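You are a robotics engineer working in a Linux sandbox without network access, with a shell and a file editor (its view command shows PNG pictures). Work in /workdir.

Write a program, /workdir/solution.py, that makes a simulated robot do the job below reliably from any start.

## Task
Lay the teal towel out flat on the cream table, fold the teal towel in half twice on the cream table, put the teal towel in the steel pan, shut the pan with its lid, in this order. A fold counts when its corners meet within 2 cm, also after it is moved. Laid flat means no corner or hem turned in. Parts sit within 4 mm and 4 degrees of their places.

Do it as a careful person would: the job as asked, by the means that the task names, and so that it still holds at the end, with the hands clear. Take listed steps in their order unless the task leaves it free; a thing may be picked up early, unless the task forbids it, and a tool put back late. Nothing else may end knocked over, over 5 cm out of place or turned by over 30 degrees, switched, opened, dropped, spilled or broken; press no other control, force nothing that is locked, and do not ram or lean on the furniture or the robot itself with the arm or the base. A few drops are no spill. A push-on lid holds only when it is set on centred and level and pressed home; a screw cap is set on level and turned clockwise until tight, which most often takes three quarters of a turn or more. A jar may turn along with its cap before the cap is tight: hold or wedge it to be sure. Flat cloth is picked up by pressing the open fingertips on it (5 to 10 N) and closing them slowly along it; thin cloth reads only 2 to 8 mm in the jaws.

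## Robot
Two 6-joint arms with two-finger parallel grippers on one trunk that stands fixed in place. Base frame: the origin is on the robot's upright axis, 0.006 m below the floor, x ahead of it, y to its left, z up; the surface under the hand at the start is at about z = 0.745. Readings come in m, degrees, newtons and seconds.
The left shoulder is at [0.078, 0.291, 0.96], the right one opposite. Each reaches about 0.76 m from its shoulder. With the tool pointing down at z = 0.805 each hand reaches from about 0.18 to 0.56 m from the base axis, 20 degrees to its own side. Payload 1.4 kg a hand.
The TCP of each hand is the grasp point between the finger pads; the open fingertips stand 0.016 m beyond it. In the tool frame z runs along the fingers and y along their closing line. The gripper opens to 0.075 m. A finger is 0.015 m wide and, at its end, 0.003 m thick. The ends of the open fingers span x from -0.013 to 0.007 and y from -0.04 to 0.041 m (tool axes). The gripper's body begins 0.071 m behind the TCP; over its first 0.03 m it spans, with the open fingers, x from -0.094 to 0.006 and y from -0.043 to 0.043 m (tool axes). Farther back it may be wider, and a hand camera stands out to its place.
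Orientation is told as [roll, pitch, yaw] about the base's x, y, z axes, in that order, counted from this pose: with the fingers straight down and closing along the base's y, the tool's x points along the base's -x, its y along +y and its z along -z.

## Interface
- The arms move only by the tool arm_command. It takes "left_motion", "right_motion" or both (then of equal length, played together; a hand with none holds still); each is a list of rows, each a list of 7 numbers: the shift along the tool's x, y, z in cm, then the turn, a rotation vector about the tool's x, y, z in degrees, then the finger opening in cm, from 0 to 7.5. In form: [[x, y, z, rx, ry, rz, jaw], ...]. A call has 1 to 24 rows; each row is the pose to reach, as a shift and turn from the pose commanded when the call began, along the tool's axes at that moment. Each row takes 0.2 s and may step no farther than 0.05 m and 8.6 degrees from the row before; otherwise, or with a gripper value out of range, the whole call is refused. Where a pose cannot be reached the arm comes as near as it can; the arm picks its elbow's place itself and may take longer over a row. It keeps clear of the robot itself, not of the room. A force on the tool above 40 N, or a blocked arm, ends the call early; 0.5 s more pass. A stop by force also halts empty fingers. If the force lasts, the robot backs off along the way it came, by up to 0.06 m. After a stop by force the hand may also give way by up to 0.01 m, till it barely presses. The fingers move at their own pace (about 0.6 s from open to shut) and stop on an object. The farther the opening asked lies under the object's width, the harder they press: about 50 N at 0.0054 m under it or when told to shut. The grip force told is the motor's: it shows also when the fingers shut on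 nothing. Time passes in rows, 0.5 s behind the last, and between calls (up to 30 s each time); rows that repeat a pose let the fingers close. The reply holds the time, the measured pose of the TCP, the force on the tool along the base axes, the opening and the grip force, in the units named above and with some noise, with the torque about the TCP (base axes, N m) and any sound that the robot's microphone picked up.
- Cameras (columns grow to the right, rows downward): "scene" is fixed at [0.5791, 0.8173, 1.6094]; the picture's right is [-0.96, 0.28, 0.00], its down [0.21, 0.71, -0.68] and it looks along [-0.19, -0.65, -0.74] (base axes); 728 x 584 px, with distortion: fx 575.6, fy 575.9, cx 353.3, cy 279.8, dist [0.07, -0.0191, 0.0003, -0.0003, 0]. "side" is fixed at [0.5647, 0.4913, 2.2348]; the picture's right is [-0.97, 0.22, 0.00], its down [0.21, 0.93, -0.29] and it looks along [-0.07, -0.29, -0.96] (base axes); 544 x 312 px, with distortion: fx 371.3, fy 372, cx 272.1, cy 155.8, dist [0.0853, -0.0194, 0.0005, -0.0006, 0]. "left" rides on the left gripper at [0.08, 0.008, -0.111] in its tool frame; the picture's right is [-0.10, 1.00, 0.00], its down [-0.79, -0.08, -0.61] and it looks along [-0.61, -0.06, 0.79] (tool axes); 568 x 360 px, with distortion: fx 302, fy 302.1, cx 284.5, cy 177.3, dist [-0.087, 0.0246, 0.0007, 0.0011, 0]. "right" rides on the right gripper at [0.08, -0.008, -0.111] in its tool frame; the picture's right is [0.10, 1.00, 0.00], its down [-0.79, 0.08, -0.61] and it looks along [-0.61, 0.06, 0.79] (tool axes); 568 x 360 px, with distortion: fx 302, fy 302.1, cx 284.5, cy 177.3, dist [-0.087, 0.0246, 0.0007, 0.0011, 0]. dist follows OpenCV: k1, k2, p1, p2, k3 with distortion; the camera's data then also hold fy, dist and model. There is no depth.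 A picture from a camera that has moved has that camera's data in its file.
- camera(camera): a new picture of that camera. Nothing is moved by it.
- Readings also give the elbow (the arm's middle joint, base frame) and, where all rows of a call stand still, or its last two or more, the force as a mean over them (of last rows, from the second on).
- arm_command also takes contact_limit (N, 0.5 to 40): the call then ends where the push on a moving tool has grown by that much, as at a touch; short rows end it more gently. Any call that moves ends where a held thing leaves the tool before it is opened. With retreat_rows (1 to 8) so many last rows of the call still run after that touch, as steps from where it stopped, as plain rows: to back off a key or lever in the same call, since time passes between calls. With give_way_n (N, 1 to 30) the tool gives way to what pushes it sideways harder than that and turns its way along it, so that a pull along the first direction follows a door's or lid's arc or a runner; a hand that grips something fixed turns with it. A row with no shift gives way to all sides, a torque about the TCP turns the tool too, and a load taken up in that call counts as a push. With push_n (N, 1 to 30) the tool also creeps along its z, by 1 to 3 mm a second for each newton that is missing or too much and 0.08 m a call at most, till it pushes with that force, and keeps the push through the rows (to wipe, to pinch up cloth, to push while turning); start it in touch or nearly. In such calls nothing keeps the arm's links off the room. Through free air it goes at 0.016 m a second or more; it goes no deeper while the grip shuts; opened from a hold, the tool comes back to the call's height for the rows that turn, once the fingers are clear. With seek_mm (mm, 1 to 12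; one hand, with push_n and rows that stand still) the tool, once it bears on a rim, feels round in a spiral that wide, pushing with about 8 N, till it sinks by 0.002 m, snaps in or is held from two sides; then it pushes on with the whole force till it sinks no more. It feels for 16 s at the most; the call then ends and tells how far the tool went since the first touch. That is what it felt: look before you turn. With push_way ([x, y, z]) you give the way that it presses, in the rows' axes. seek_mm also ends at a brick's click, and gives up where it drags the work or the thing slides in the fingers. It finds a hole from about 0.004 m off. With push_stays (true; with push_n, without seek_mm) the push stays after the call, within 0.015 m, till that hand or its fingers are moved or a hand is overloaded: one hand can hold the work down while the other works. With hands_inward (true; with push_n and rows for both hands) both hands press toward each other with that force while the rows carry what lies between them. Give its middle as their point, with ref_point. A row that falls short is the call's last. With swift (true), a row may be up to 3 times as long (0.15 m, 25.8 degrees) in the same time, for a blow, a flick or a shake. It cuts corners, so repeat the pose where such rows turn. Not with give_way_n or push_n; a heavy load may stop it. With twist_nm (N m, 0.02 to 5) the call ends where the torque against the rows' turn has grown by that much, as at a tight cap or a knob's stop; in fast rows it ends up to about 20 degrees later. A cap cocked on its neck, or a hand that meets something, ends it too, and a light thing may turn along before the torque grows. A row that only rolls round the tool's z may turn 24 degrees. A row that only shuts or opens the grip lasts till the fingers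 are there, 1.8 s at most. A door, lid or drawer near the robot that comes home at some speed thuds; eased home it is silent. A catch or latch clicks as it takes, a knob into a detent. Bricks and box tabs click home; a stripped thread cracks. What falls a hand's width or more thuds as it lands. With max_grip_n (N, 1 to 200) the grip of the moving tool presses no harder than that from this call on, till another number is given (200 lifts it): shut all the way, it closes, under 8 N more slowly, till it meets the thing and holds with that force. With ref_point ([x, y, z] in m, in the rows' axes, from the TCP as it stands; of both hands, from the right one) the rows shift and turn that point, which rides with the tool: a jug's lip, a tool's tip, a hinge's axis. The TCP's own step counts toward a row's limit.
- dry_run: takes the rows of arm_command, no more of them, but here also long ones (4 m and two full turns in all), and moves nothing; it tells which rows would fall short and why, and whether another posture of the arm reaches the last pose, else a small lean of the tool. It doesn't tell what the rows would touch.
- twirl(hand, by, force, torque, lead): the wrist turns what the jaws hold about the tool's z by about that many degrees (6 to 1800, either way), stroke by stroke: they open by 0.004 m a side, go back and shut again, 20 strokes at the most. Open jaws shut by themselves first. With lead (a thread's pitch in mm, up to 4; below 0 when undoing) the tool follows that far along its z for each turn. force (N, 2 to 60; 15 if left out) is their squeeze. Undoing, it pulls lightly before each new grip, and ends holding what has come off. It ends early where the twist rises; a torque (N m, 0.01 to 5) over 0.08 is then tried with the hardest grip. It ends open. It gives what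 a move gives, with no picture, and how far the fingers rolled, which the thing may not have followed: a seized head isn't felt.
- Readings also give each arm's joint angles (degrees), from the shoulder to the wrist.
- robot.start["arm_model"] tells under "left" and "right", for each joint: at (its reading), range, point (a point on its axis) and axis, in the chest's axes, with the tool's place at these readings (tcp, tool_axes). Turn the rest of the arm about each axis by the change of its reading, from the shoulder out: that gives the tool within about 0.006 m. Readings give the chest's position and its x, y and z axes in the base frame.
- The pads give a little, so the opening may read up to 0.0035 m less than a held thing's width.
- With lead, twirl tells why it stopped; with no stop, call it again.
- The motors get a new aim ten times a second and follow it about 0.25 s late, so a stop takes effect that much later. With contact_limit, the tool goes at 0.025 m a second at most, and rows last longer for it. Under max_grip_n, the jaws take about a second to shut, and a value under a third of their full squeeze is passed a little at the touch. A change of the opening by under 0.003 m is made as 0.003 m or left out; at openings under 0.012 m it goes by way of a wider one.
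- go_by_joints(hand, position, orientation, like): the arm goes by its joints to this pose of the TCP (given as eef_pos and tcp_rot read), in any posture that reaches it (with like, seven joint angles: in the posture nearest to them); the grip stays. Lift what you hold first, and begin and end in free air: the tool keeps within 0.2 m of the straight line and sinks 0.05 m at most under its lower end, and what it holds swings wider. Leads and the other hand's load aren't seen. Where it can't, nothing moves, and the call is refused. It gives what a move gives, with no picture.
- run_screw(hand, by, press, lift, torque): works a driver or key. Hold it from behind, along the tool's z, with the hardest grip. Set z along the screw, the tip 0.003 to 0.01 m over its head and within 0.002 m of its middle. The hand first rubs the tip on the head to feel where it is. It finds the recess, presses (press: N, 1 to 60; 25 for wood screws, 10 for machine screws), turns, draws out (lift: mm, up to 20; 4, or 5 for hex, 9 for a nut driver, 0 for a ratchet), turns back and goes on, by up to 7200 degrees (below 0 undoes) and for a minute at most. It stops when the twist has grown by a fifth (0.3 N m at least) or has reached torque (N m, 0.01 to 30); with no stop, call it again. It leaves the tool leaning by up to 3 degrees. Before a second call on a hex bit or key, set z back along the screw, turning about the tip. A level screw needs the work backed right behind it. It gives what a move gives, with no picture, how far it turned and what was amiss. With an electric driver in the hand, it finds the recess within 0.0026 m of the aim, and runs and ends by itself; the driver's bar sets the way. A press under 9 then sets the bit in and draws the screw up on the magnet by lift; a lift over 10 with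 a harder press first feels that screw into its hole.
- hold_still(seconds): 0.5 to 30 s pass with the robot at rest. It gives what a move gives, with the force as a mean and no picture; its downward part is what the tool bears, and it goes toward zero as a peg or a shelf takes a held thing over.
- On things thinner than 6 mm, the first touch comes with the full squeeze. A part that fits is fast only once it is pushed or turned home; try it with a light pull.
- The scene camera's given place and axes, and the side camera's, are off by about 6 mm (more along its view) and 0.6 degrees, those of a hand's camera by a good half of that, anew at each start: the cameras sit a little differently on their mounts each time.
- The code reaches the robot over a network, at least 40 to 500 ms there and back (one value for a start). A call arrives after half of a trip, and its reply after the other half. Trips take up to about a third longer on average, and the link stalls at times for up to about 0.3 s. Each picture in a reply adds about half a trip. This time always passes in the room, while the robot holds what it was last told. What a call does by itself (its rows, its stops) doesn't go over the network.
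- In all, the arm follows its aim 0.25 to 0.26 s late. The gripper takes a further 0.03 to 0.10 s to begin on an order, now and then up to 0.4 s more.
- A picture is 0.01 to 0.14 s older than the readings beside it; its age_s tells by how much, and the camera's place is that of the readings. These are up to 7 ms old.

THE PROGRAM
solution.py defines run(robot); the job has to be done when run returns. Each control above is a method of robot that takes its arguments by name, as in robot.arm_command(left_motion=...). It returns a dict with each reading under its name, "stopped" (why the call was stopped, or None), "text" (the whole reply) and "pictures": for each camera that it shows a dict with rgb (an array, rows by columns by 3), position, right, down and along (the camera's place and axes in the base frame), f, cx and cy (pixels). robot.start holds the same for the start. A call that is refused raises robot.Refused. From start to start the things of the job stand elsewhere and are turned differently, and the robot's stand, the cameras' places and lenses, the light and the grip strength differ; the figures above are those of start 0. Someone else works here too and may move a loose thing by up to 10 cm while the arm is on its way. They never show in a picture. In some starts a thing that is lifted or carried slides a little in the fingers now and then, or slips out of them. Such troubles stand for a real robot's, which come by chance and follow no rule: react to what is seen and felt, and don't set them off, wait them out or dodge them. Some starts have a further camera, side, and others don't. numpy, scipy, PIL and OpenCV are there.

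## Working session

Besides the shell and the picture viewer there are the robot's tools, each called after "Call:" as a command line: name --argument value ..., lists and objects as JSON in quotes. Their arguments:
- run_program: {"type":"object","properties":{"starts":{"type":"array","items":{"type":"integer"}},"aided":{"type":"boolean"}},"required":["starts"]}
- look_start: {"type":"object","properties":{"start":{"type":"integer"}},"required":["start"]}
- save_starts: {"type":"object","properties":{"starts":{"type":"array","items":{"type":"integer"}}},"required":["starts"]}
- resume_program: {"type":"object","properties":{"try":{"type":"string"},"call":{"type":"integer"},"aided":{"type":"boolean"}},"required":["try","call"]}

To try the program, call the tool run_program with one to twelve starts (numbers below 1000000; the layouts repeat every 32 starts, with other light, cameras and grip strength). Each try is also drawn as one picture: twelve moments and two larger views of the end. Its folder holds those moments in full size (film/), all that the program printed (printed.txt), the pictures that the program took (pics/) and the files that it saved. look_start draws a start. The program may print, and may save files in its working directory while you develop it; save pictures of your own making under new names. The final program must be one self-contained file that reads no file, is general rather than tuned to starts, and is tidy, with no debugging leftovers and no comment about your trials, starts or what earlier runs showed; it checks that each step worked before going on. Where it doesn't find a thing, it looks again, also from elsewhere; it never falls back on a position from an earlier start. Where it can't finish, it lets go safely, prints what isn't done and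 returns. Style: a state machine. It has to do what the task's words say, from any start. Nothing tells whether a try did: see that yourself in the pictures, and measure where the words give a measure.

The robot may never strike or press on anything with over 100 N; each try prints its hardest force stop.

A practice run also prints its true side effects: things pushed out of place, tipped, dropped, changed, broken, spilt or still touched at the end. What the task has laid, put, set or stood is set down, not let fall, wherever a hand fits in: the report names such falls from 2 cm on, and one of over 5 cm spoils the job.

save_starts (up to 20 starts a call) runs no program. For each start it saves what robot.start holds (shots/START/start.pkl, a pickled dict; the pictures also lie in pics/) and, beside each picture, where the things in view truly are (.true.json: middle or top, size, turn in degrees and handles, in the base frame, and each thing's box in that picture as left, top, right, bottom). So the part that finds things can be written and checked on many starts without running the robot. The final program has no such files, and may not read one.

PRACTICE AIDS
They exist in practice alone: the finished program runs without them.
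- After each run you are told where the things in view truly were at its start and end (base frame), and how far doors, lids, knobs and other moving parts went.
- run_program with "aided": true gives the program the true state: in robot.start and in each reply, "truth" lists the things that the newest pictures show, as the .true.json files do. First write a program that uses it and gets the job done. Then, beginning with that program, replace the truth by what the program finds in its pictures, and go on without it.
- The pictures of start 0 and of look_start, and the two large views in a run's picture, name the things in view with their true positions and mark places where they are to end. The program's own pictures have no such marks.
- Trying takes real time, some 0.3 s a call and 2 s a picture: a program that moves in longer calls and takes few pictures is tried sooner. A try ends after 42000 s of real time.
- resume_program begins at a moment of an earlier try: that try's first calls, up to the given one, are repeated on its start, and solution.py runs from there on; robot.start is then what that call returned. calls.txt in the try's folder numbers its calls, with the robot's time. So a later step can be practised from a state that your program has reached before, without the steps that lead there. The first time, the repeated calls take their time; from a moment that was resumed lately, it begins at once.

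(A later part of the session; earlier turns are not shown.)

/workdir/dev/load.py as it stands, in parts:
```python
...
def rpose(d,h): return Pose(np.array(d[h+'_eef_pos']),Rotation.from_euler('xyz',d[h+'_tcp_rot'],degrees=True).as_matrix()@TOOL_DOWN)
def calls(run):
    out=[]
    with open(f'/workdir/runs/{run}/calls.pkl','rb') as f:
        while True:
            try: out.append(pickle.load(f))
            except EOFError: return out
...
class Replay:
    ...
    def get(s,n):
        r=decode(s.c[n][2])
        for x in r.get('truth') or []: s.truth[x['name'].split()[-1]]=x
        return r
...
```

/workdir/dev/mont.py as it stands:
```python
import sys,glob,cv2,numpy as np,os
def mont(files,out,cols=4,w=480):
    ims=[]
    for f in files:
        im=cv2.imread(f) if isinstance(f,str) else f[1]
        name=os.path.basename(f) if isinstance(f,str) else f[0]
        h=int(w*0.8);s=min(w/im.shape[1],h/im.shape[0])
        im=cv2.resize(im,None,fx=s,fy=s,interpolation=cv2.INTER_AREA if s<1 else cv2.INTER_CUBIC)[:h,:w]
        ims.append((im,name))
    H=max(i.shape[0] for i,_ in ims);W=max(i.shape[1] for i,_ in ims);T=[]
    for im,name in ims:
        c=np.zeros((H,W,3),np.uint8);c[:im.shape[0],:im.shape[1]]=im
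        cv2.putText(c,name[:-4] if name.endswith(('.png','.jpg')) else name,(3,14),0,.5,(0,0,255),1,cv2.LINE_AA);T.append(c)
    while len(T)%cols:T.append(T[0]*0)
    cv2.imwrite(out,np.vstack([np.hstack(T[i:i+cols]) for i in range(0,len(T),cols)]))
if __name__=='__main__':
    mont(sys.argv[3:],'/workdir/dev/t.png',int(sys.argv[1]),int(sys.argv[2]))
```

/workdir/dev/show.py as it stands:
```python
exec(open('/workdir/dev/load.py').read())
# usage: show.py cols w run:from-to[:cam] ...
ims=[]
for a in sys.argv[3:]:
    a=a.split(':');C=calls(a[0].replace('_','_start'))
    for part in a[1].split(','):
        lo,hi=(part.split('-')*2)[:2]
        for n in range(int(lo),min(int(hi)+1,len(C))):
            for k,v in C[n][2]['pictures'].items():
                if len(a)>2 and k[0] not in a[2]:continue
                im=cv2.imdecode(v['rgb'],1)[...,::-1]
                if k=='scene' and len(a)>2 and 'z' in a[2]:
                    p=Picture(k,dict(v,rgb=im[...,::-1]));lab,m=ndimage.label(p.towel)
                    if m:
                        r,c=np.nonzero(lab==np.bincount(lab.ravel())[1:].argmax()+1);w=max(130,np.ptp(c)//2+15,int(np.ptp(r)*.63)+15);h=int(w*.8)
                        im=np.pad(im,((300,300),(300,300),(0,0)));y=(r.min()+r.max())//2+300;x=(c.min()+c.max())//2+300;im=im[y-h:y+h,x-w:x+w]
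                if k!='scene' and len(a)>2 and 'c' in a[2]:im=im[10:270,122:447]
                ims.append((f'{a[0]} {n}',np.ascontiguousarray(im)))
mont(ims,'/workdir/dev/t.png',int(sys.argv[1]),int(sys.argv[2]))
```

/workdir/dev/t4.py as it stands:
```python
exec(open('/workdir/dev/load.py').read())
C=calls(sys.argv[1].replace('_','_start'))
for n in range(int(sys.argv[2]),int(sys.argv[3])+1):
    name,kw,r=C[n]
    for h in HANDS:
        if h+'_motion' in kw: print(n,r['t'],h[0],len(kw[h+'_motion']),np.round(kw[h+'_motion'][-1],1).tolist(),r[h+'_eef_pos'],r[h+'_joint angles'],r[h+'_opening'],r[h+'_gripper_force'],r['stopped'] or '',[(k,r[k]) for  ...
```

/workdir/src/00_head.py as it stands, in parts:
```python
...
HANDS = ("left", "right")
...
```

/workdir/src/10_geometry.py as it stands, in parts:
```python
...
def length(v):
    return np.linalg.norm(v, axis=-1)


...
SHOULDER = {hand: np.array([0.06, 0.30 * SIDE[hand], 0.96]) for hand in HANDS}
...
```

```bash
cd /workdir && cat > dev/log.sh <<'E'
#!/bin/bash
# compact log: log.sh RUN START [filter-out regex]
cd /workdir; echo "== $1 $2"; grep -Ev "${3:-^$}" runs/$1_start$2/log.txt | uniq | sed -E 's/, /,/g; s/^ +([0-9]+) /\x01\1 /; s/^ +/\x01/' | tr '\n' '\r' | sed 's/\r\x01/ ; /g' | tr '\r' '\n' | uniq | cut -c1-${4:-330}
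E
chmod +x dev/log.sh; for s in 0 5 20 27; do dev/log.sh 035 $s 'in_hand|locate left True|site|^[A-Z_]+:' 240; done; python3 dev/show.py 5 380 035_13:168-181,217-229,266-279,349-362:lrsz
```

```text
== 035 0
0 t0 CALIBRATE  ; 33 lid err [0,0,1] 0.4 pan err [0,-3,1] 0.3 table err [-12,-7,1] -0.2
33 t70 CLEAR_SITE 
52 t105 CLEAR_SITE 
54 t107 INSPECT  ; 60 shape [438,139] yaw 61 area 0.029 size [171,272] w [73,130] l [271,200] ang [116,107,59,114] rag 41 | open 0.26 [[499,223,4],[488,58,2],[531,117,35],[306,186,2]]
60 t120 GRAB  ; 71 held ('l',3,68)
71 t143 TAKE_TAIL [5.6] ; 75 hang [0.3096] 0.3773 ; STOP 90 stopped in row 3 (right hand): the held thing left the tool; the commanded pose is now the measured one ; 102 held ('l',3,111) ('r',1,37)
102 t203 HAND_OVER [4.8,3.6]
106 t213 TAKE_TAIL [3.2] ; 110 hang [0.5392,0.4352] 0.5106 ; 125 held ('l',3,39) ('r',1,42)
125 t246 STRETCH [4.0,3.2] ; 132 span 0.4776
132 t258 TAKE_FLAP [4.0,3.2] ; FAILED at 138 corner:607 < tip:614 < take_flap:1673
138 t270 RECOVER [4.0]
143 t281 CLEAR_SITE 
145 t286 INSPECT  ; 151 shape [499,179] yaw 2 area 0.072 size [253,457] w [269,168] l [249,448] ang [93,141,176,108] rag 29 | open 0.57 [[369,263,6],[620,-55,2],[471,116,2],[616,415,2]]
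151 t299 GRAB  ; 162 held ('l',0,35)
162 t320 TAKE_TAIL [3.6] ; 166 hang [0.3615,0.4448] 0.4166 ; 184 held ('l',0,39) ('r',2,35)
184 t364 HAND_OVER [3.2,3.6]
188 t375 TAKE_TAIL [3.2] ; 192 hang [0.5473,0.4833] 0.4833 ; 207 held ('l',0,39) ('r',2,41)
207 t409 STRETCH [3.6,3.2] ; 220 span 0.5392
220 t427 TAKE_FLAP [3.2,3.2] ; 237 held ('l',0,39) ('r',1,37)
237 t458 LAY_OUT [3.2,3.6] ; 242 span 0.3811
249 t486 INSPECT  ; 255 shape [467,146] yaw -1 area 0.106 size [260,453] w [243,223] l [445,426] ang [98,101,102,87] rag 58 | open 0.82 [[573,377,11],[557,-55,29],[368,-73,2],[355,373,2]]
255 t502 TAKE_HEM  ; STOP 264 stopped in row 3 (left hand): the held thing left the tool; the commanded pose is now the measured one ; STOP 272 stopped in row 6 (left hand): the held thing left the tool; the commanded pose is now the measur
297 t568 LAY_OUT [3.6,4.4] ; 301 span 0.3703
308 t596 INSPECT  ; 314 shape [410,150] yaw -3 area 0.113 size [279,453] w [271,247] l [439,438] ang [98,92,73,89] rag 42 | open 0.88 [[557,358,2],[535,-80,2],[284,-54,7],[285,383,2]]
314 t610 TAKE_HEM  ; 336 held ('l',3,32) ('r',2,36)
336 t646 LAY_OUT [1.6,4.0] ; FAILED at 340 tighten:1252 < lay_out:1689
340 t654 RECOVER [1.2,3.6]
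345 t665 CLEAR_SITE 
347 t670 INSPECT  ; 353 shape [584,176] yaw 3 area 0.037 size [154,454] w [77,11] l [452,419] ang [161,95,70,84] rag 69 | open 0.31 [[556,405,2],[649,58,2],[608,-52,9],[501,235,2]]
353 t683 GRAB  ; 364 held ('l',3,31)
364 stop at take_tail
real 1668 cpu 20
== 035 5
0 t0 CALIBRATE  ; 32 lid err [1,1,1] 0.3 pan err [-2,-1,1] 0.2 table err [28,-18,1] 4.8
32 t68 CLEAR_SITE  ; STOP 46 stopped in row 8 (left hand): the held thing left the tool; the commanded pose is now the measured one
46 t95 RECOVER [0.0]
50 t102 CLEAR_SITE  ; 52 locate scene True 0.92 moved 73 lid err [1,2,1] 0.2 ; STOP 64 stopped in row 4 (left hand): the held thing left the tool; the commanded pose is now the measured one
64 t121 RECOVER [0.0]
68 t128 CLEAR_SITE 
87 t157 CLEAR_SITE 
89 t160 INSPECT  ; 95 shape [362,-36] yaw 49 area 0.031 size [199,230] w [133,168] l [196,168] ang [121,164,101,103] rag 34 | open 0.26 [[485,3,4],[389,-130,2],[431,-76,57],[293,61,2]]
95 t173 GRAB  ; 107 held ('r',1,29)
107 t200 TAKE_TAIL [9.9] ; 111 hang [0.35,0.2818] 0.3294 ; 127 held ('l',3,37) ('r',1,76)
127 t240 HAND_OVER [5.1,9.6]
131 t250 TAKE_TAIL [4.8] ; 135 hang [0.3251,0.3899] 0.3924 ; 151 held ('l',3,35) ('r',1,23)
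151 t287 HAND_OVER [4.8,4.2]
155 t297 TAKE_TAIL [4.2] ; 159 hang [0.5037,0.3246] 0.4532 ; 183 held ('l',3,39) ('r',1,41)
183 t349 HAND_OVER [3.8,3.8]
187 t359 TAKE_TAIL [3.8] ; 191 hang [0.4389,0.5589] 0.5044 ; STOP 205 stopped in row 3 (right hand): the held thing left the tool; the commanded pose is now the measured one ; 215 held ('l',3,38) ('r',1,42)
215 t409 STRETCH [3.5,3.8] ; 225 span 0.5089
225 t424 TAKE_FLAP [3.5,3.8] ; 242 held ('l',0,35) ('r',1,45)
242 t453 LAY_OUT [4.2,3.8] ; 246 span 0.3713
253 t476 INSPECT  ; 259 shape [549,84] yaw 28 area 0.048 size [210,489] w [240,8] l [487,384] ang [121,93,27,34] rag 22 | open 0.4 [[575,231,20],[593,-175,14],[453,66,28],[352,258,7]]
259 t491 GRAB  ; 270 held ('l',3,33)
270 t512 TAKE_TAIL [4.5] ; 274 hang [0.4155,0.5045] 0.468 ; STOP 288 stopped in row 3 (right hand): the held thing left the tool; the commanded pose is now the measured one ; 298 held ('l',3,33) ('r',1,42)
298 t568 STRETCH [4.2,3.8] ; 308 span 0.5084
308 t583 TAKE_FLAP [4.2,3.8] ; 325 held ('l',0,33) ('r',1,45)
325 t614 LAY_OUT [3.8,3.8] ; 329 span 0.371
336 t637 INSPECT  ; 342 shape [541,66] yaw 18 area 0.048 size [206,492] w [225,5] l [493,393] ang [119,70,40,42] rag 27 | open 0.4 [[578,229,16],[584,-183,17],[443,56,25],[382,275,8]]
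342 t654 GRAB  ; 353 held ('l',3,33)
353 t673 TAKE_TAIL [4.8] ; 357 hang [0.3582,0.4343] 0.4154 ; 372 held ('l',3,34) ('r',1,37)
372 stop at hand_over
real 1665 cpu 20
== 035 20
0 t0 CALIBRATE  ; 33 lid err [-2,0,-2] 0.1 pan err [3,-3,-2] 0.8 table err [42,25,-2] -9.5
33 t70 CLEAR_SITE 
52 t107 CLEAR_SITE 
54 t110 INSPECT  ; 61 shape [360,56] yaw 15 area 0.032 size [204,266] w [187,24] l [254,240] ang [68,126,112,118] rag 45 | open 0.26 [[440,149,7],[406,-12,4],[422,55,60],[240,125,5]]
61 t123 GRAB  ; 74 held ('l',0,33)
74 t148 TAKE_TAIL [5.0] ; 79 hang [0.3848] 0.3507 ; 96 held ('l',0,77) ('r',2,35)
96 t192 HAND_OVER [2.8,3.7]
100 t202 TAKE_TAIL [3.4] ; 104 hang [0.4438,0.5373] 0.4837 ; 119 held ('l',0,51) ('r',2,35)
119 t234 STRETCH [9.0,3.1] ; 124 span 0.4569
124 t243 HAND_OVER [8.7,3.4]
128 t253 TAKE_TAIL [8.4] ; 132 hang [0.3794] 0.3682 ; STOP 145 stopped in row 6 (right hand): the held thing left the tool; the commanded pose is now the measured one ; 157 held ('l',0,64) ('r',1,20)
157 t306 HAND_OVER [8.1,5.3]
161 t316 TAKE_TAIL [5.3] ; 165 hang [0.4304,0.593] 0.4689 ; FAILED at 172 corner:607 < tip:614 < pinch_tip:1274 < take_tail:1644
172 t338 RECOVER [4.7]
177 t355 CLEAR_SITE 
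179 t360 INSPECT  ; 185 shape [359,61] yaw 28 area 0.042 size [198,306] w [206,94] l [206,282] ang [103,137,116,128] rag 41 | open 0.34 [[398,206,5],[414,-85,5],[346,-34,40],[344,68,9]]
185 t372 GRAB  ; 205 held ('r',2,24)
205 t404 TAKE_TAIL [8.1] ; 209 hang [0.3434,0.34] 0.3274 ; FAILED at 219 __init__:598 < glance:1182 < hover:1179 < pinch_tip:1274 < take_tail:1644
219 t434 RECOVER [4.7]
224 t446 CLEAR_SITE 
226 t450 INSPECT  ; 232 shape [348,-340] yaw -12 area 0.028 size [216,232] w [214,170] l [231,86] ang [88,61,76,131] rag 23 | open 0.24 [[275,-196,12],[243,-384,44],[291,-312,32],[452,-376,9]]
232 t462 GRAB  ; STOP 241 stopped in row 3 (right hand): the held thing left the tool; the commanded pose is now the measured one ; 244 held ('r',0,35)
244 t483 TAKE_TAIL [5.9] ; 249 hang [0.3427,0.3864] 0.4334 ; 265 held ('l',2,47) ('r',0,34)
265 t524 HAND_OVER [5.3,5.3]
269 t534 TAKE_TAIL [5.0] ; 273 hang [0.4795,0.3978] 0.3836 ; 290 held ('l',2,47) ('r',3,29)
290 t570 HAND_OVER [4.7,3.4]
294 t580 TAKE_TAIL [3.4] ; 298 hang [0.4416,0.5614] 0.4817 ; 313 held ('l',2,49) ('r',0,41)
313 t613 STRETCH [3.7,3.4] ; 325 span 0.5274
325 t630 TAKE_FLAP [3.7,3.1] ; FAILED at 339 as_read:845 < play:878 < move:863 < ease_off:1205 < press:1196 < pinch_tip:1277 < take_flap:1673
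339 t657 RECOVER [3.4,0.0]
344 t666 CLEAR_SITE 
346 t672 INSPECT  ; 352 shape [504,235] yaw 1 area 0.075 size [226,518] w [269,212] l [232,514] ang [58,130,109,105] rag 53 | open 0.58 [[563,-40,34],[387,306,5],[582,486,9],[388,88,10]]
352 t684 GRAB  ; 374 held ('l',3,37)
374 stop at take_tail
real 1789 cpu 22
== 035 27
0 t0 CALIBRATE  ; 31 lid err [-1,4,-1] 0.5 pan err [2,-1,-1] 0.9 table err [-11,-7,-1] 0.0
31 t50 CLEAR_SITE 
50 t77 CLEAR_SITE 
52 t80 INSPECT  ; 58 shape [521,112] yaw 58 area 0.031 size [192,249] w [167,171] l [187,164] ang [106,159,91,104] rag 43 | open 0.29 [[628,170,7],[554,24,4],[562,88,67],[425,194,4]]
58 t91 GRAB  ; 70 held ('l',3,36)
70 t110 TAKE_TAIL [6.2] ; 74 hang [0.295,0.3008] 0.3322 ; 101 held ('l',3,34) ('r',1,38)
101 t156 HAND_OVER [5.5,3.7]
105 t164 TAKE_TAIL [3.7] ; 109 hang [0.5091,0.4632] 0.5104 ; STOP 123 stopped in row 3 (left hand): the held thing left the tool; the commanded pose is now the measured one ; 136 held ('l',3,39) ('r',1,41)
136 t217 STRETCH [4.1,3.7] ; 146 span 0.5086
146 t229 TAKE_FLAP [3.9,3.7] ; 164 held ('l',3,36) ('r',2,36)
164 t260 LAY_OUT [3.9,3.9] ; 168 span 0.3708
174 t283 INSPECT  ; 180 shape [506,53] yaw -7 area 0.116 size [303,439] w [275,272] l [436,415] ang [90,108,97,61] rag 29 | open 0.9 [[409,285,4],[360,-153,6],[639,-153,19],[683,251,4]]
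180 t297 TAKE_HEM  ; STOP 198 stopped in row 7 (right hand): the held thing left the tool; the commanded pose is now the measured one ; 211 held ('l',0,34) ('r',1,37)
211 t340 LAY_OUT [3.9,4.1] ; 217 span 0.3908
224 t370 INSPECT  ; 230 shape [480,51] yaw -6 area 0.121 size [294,443] w [285,257] l [433,441] ang [97,98,95,103] rag 11 | open 0.94 [[362,287,4],[319,-148,4],[577,-187,5],[650,254,4]]
230 t383 TAKE_HEM  ; 258 held ('l',0,31) ('r',1,35)
258 t428 LAY_OUT [3.5,4.1] ; 264 span 0.3886
271 t454 INSPECT  ; 277 shape [468,48] yaw -9 area 0.119 size [299,444] w [289,248] l [435,441] ang [98,96,88,103] rag 13 | open 0.93 [[357,290,6],[314,-147,4],[563,-194,5],[647,245,4]]
277 t466 TAKE_HEM  ; 296 held ('l',0,33) ('r',1,32)
296 t495 LAY_OUT [3.2,2.8] ; 304 span 0.4098
311 t518 INSPECT  ; 317 shape [469,54] yaw -9 area 0.122 size [297,452] w [287,278] l [427,438] ang [97,89,95,109] rag 16 | open 0.95 [[358,299,7],[296,-127,5],[573,-192,5],[645,247,4]]
317 t531 FOLD_ONCE  ; 328 miss left 0.0026 [0.0072,0.0025] ; 339 miss right 0.0136 [0.0038,-0.0001] ; 352 miss right 0.0111 [0.0085,-0.0005] ; STOP 362 stopped in row 5 (right hand): the held thing left the tool; the commanded pose is now t
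381 t625 RECOVER [4.4]
386 t633 CLEAR_SITE 
388 t638 INSPECT  ; 394 shape [468,54] yaw -9 area 0.110 size [259,450] w [246,231] l [441,435] ang [99,99,99,109] rag 10 | open 0.87 [[385,297,8],[319,-143,5],[555,-189,4],[629,245,4]]
394 t648 TAKE_HEM  ; 415 held ('l',0,33) ('r',1,30)
415 t681 LAY_OUT [4.1,1.6] ; 424 span 0.4191
431 stop at inspect
real 1880 cpu 19
```

View /workdir/dev/t.png

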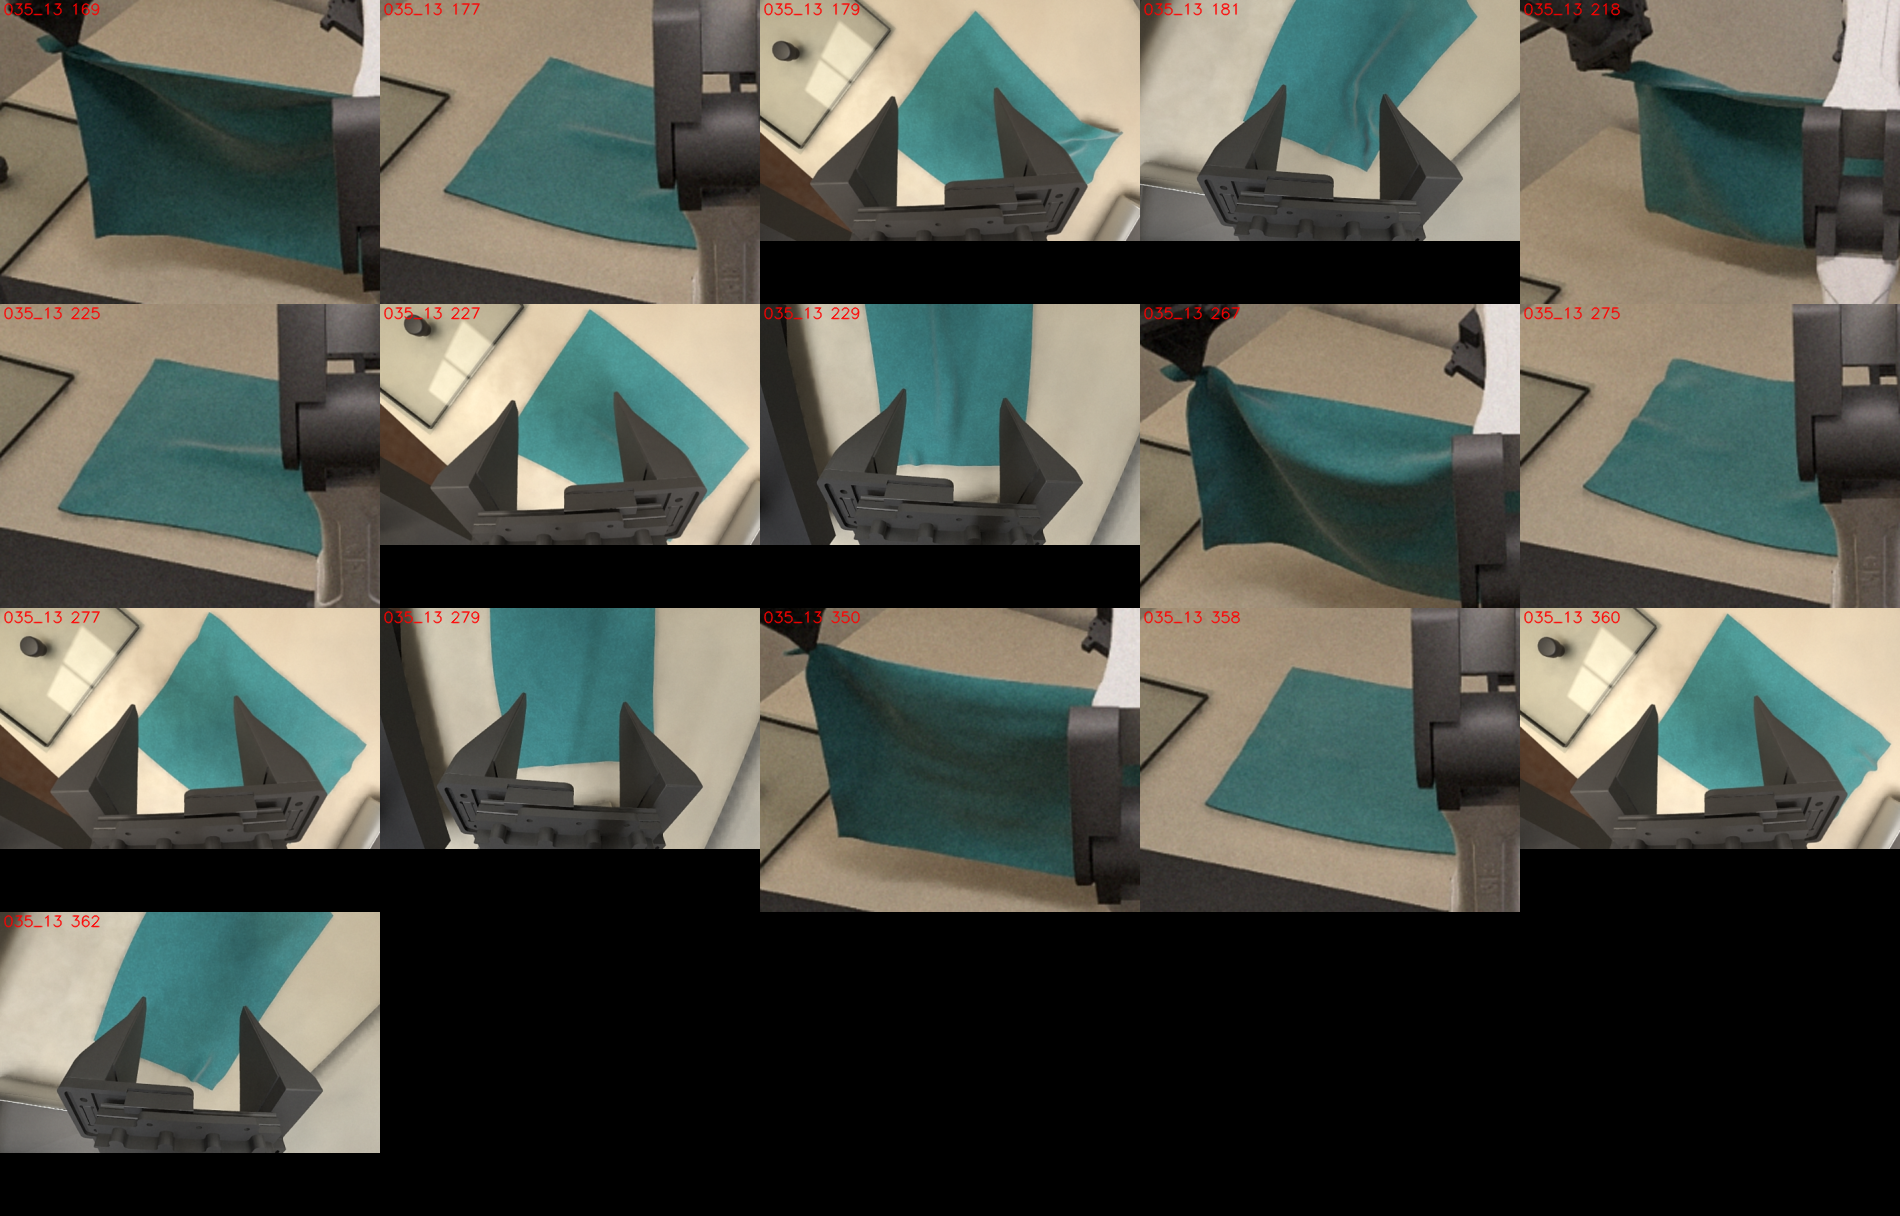

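```bash
cd /workdir && python3 dev/t4.py 035_5 41 46 | cut -c1-200;python3 dev/t4.py 035_5 59 64 | cut -c1-200;  python3 dev/t4.py 035_5 78 84 | cut -c1-200; python3 dev/t4.py 035_13 42 48 | cut -c1-200; python3 dev/show.py 5 380 035_5:36-45,225-256:lrsz 035_0:132-138:lrsz
```

```text
42 89.1 l 3 [0.0, 0.0, 0.0, 0.0, 0.0, 0.0, 0.0] [0.5564, 0.262, 0.7817] [-1.3, 61.0, 0.0, 58.3, 57.7, 87.8, 75.9] 0.031 46.1  
44 90.9 l 2 [0.1, -0.1, -2.3, 0.0, 0.0, 0.0, 0.0] [0.5502, 0.2623, 0.7868] [-1.3, 60.6, 0.0, 57.9, 60.1, 87.8, 75.9] 0.031 45.4  
46 94.6 l 12 [-12.8, 18.7, -2.3, 1.2, -1.6, 14.7, 0.0] [0.4662, 0.3549, 0.8115] [-13.7, 40.5, 0.0, 89.0, 47.0, 87.6, 54.9] 0.0 7.9 stopped in row 8 (left hand): the held thing left the tool; the comma
60 116.8 l 3 [0.0, 0.0, 0.0, 0.0, 0.0, 0.0, 0.0] [0.5007, 0.312, 0.7775] [-3.3, 55.1, 0.0, 69.9, 52.0, 87.7, 8.7] 0.031 45.7  
62 118.6 l 2 [-0.1, -0.1, -2.3, -0.0, 0.0, -0.0, 0.0] [0.4951, 0.3119, 0.7855] [-3.4, 54.8, 0.0, 68.9, 55.0, 87.7, 8.7] 0.031 45.4  
64 121.4 l 12 [1.6, 12.1, -1.6, -0.5, -1.4, 14.9, 0.0] [0.4894, 0.337, 0.8067] [-6.0, 49.9, 0.0, 72.5, 54.3, 87.8, 2.5] 0.0 4.9 stopped in row 4 (left hand): the held thing left the tool; the commande
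78 144.0 l 3 [0.0, 0.0, 0.0, 0.0, 0.0, 0.0, 0.0] [0.4997, 0.3113, 0.7783] [-3.2, 55.0, 0.0, 70.0, 52.2, 87.9, 8.7] 0.031 45.2  
80 145.9 l 2 [-0.1, -0.1, -2.3, 0.0, -0.0, 0.0, 0.0] [0.4934, 0.3113, 0.7861] [-3.2, 54.4, 0.0, 69.4, 54.9, 87.9, 8.7] 0.031 46.0  
82 149.8 l 12 [1.4, 12.1, -1.5, -0.6, -1.4, 14.9, 0.0] [0.4573, 0.4251, 0.8003] [-16.5, 47.4, 0.0, 78.8, 51.3, 87.4, -19.2] 0.031 46.0  
84 152.0 l 4 [0.0, 0.1, 2.6, 0.1, 0.2, -0.1, 0.0] [0.4599, 0.4261, 0.7796] [-16.5, 49.5, 0.0, 80.0, 47.5, 87.5, -19.3] 0.031 46.4  
42 76.1 l 3 [0.0, 0.0, 0.0, 0.0, 0.0, 0.0, 0.0] [0.4726, 0.1771, 0.7813] [12.8, 51.3, 0.0, 76.5, 50.2, 89.3, 36.7] 0.031 45.5  
44 77.4 l 2 [-0.0, -0.1, -2.3, -0.0, 0.0, 0.0, 0.0] [0.4669, 0.1792, 0.7898] [12.7, 50.6, 0.0, 75.9, 52.9, 89.3, 36.7] 0.031 44.8  
46 82.9 l 23 [0.2, 20.6, -1.4, 0.4, -0.8, 74.9, 0.0] [0.3835, 0.3609, 0.806] [-5.4, 27.3, 0.0, 111.9, 39.4, 87.8, -56.3] 0.031 45.0  
48 84.6 l 4 [0.1, 0.0, 2.7, -0.1, -0.0, -0.1, 0.0] [0.3857, 0.3622, 0.7833] [-5.6, 30.3, 0.0, 113.4, 34.3, 87.8, -56.5] 0.031 46.2  
```

View /workdir/dev/t.png

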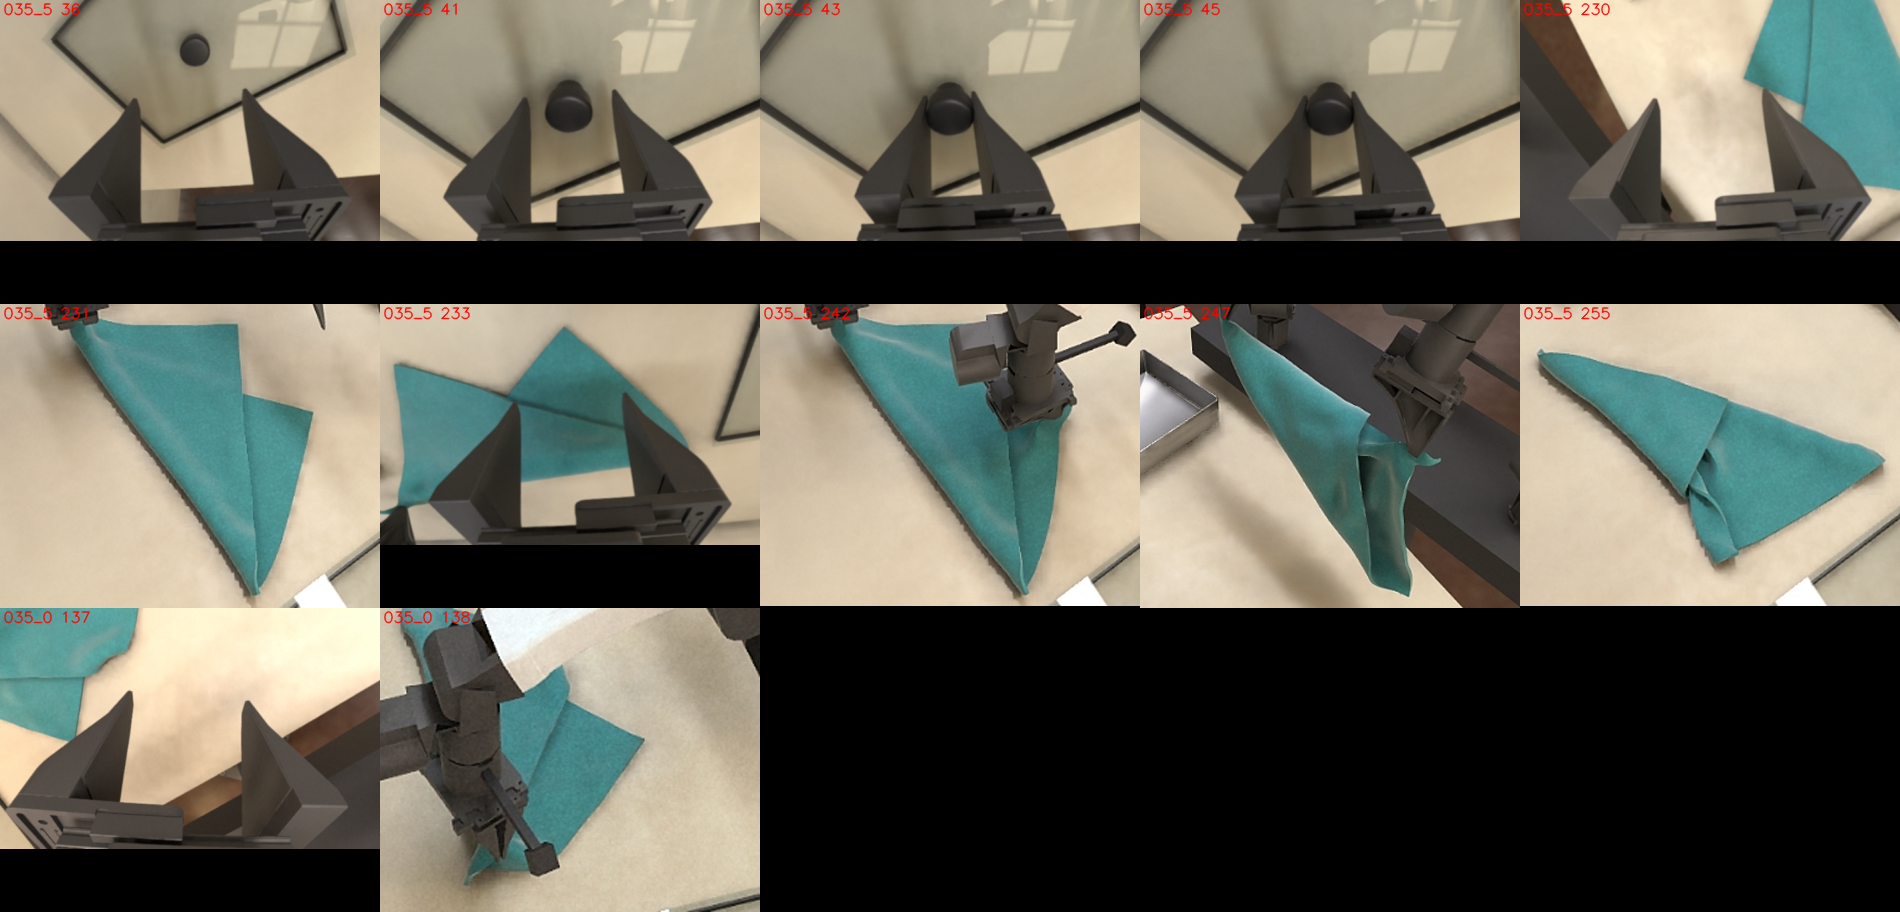

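```bash
cd /workdir && cat > dev/t8.py <<'E'
exec(open('/workdir/dev/load.py').read())
import os
for d in sorted(glob.glob(f'runs/{sys.argv[1]}_*')):
    C=calls(os.path.basename(d));out=[]
    for n,(name,kw,r) in enumerate(C):
        for h in HANDS:
            if 'push_n' in kw and len(kw.get(h+'_motion',[]))==8:
                k=n
                while 'push_n' in C[k][1]:k+=1
                p0=rpose(C[n-1][2],h);p1=rpose(C[k-1][2],h);o=C[k][2][h+'_opening']
                out.append(f"{n}{h[0]}{'S' if r['stopped'] else ''}:{o*1000:.1f}"+(f"(o{r[h+'_opening']*1000:.0f} dz{(p1.p-p0.p)[2]*1000:.0f} r{length((p0.p-SHOULDER[h])[:2]):.2f} F{C[n-1][2][h+'_wrist_force'][2]:.0f})" if o<.002 or r['stopped'] else ''))
    print(d[5:],*out)
E
python3 dev/t8.py 035; python3 dev/t4.py 035_13 116 124 | cut -c1-170; python3 dev/show.py 5 380 035_13:113-128,193-204:lr 035_27:115-128,190-202:lr 035_0:256-285:lr 035_20:166-172,211-219:lrs
```

```text
035_start0 69l:5.6 89r:0.0(o0 dz-1 r0.49 F5) 98r:3.6 123l:4.0 160l:3.6 180r:3.6 205l:3.6 234r:3.6 263l:0.0(o0 dz-0 r0.32 F7) 272lS:3.6(o9 dz-1 r0.32 F8) 284r:0.0(o0 dz-1 r0.41 F4) 294r:4.4 322l:1.6(o2 dz-0 r0.25 F9) 333r:4.0 362l:3.6
035_start13 68l:4.0 89r:0.0(o0 dz-0 r0.33 F9) 98r:4.0 121lS:0.0(o6 dz-1 r0.45 F5) 132l:3.7 160r:3.7 189l:3.6 200r:0.0(o0 dz0 r0.29 F8) 209r:4.0 237l:0.0(o0 dz-2 r0.53 F5) 247l:4.0 259r:4.2 287l:3.9 299r:4.3 328l:4.0 340r:4.3 370l:4.0 384r:4.3 416l:3.7 425r:1.9(o3 dz-0 r0.29 F8)
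035_start20 72l:5.0 92r:3.7 117l:9.0 145rS:0.0(o10 dz-0 r0.50 F5) 155r:5.3 194r:0.0(o0 dz-2 r0.39 F7) 203r:8.1 241rS:5.9(o28 dz-0 r0.23 F10) 263l:5.3 286r:3.4 311l:3.7 339r:0.0(o0 dz-0 r0.54 F6) 361l:0.0(o0 dz-0 r0.42 F6) 371l:3.4
035_start23 67l:2.7 88r:7.1 112l:13.6 135r:6.5 165l:3.7
035_start27 67l:6.2 88r:0.0(o0 dz-1 r0.42 F6) 98r:3.7 122l:0.0(o0 dz-1 r0.45 F5) 132l:4.1 160r:3.9 188l:3.9 198rS:0.0(o6 dz0 r0.36 F9) 208r:4.1 238l:3.9 247r:0.0(o0 dz-0 r0.32 F8) 256r:4.1 285l:3.7 294r:2.8 325l:4.4 336r:3.9 349r:4.4 362rS:4.8(o15 dz3 r0.41 F7) 377r:4.8 402l:4.1 413r:1.6(o2 dz0 r0.33 F8)
035_start5 105r:9.9 125l:5.1 149r:4.2 172l:0.0(o0 dz-1 r0.36 F7) 181l:3.8 204r:0.0(o0 dz-1 r0.38 F7) 213r:3.8 239l:4.2 268l:4.5 287r:0.0(o0 dz-1 r0.39 F6) 296r:3.8 322l:3.8 351l:4.8 370r:5.4
116 201.0 l 2 [0.1, -0.1, 6.0, 0.2, 0.1, -0.1, 4.5] [0.437, 0.0461, 0.7993] [37.8, 53.9, 0.0, 67.0, 56.9, 89.2, -47.4] 0.0469 0.0  
117 202.0 l 2 [0.3, -0.2, 1.2, -0.0, 0.0, 0.0, 4.5] [0.4363, 0.0497, 0.7871] [37.5, 54.3, 0.0, 69.3, 54.3, 89.3, -47.5] 0.0439 0.0  
118 202.9 l 1 [0.0, -0.1, 1.0, 0.0, -0.0, -0.0, 4.5] [0.4349, 0.0499, 0.7768] [37.6, 55.0, 0.0, 70.4, 52.5, 89.3, -47.5] 0.0439 0.0  
119 203.8 l 1 [0.0, -0.0, 0.8, 0.0, -0.0, -0.0, 4.5] [0.4353, 0.0496, 0.7691] [37.6, 55.8, 0.0, 70.7, 51.4, 89.3, -47.5] 0.0441 0.0  
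120 205.2 l 4 [0.0, 0.0, 0.0, 0.0, 0.0, 0.0, 4.5] [0.4352, 0.0494, 0.7668] [37.6, 56.1, 0.0, 70.7, 51.2, 89.3, -47.4] 0.0441 0.3  
121 208.5 l 8 [0.0, 0.0, 0.0, 0.0, 0.0, 0.0, 0.0] [0.4377, 0.0494, 0.7694] [37.7, 56.2, 0.0, 70.1, 51.4, 90.1, -47.1] 0.0061 0.4 stopped in row 7 (left hand): the held th
122 211.7 l 3 [0.0, 0.0, 0.0, 0.0, 0.0, 0.0, 0.0] [0.4385, 0.049, 0.766] [37.6, 56.5, 0.0, 70.2, 50.8, 90.1, -47.1] 0.0 33.8  
123 212.7 l 2 [-0.1, 0.2, -3.7, -0.0, 0.0, 0.0, 0.0] [0.4356, 0.0525, 0.7737] [37.5, 56.2, 0.0, 68.9, 53.8, 90.1, -47.2] 0.0 33.9  
124 213.5 l 1 [-0.3, 0.2, -1.1, -0.5, -0.4, -0.0, 0.0] [0.4416, 0.0472, 0.7878] [37.6, 55.2, 0.0, 67.5, 54.8, 90.1, -47.2] 0.0 34.3  
```

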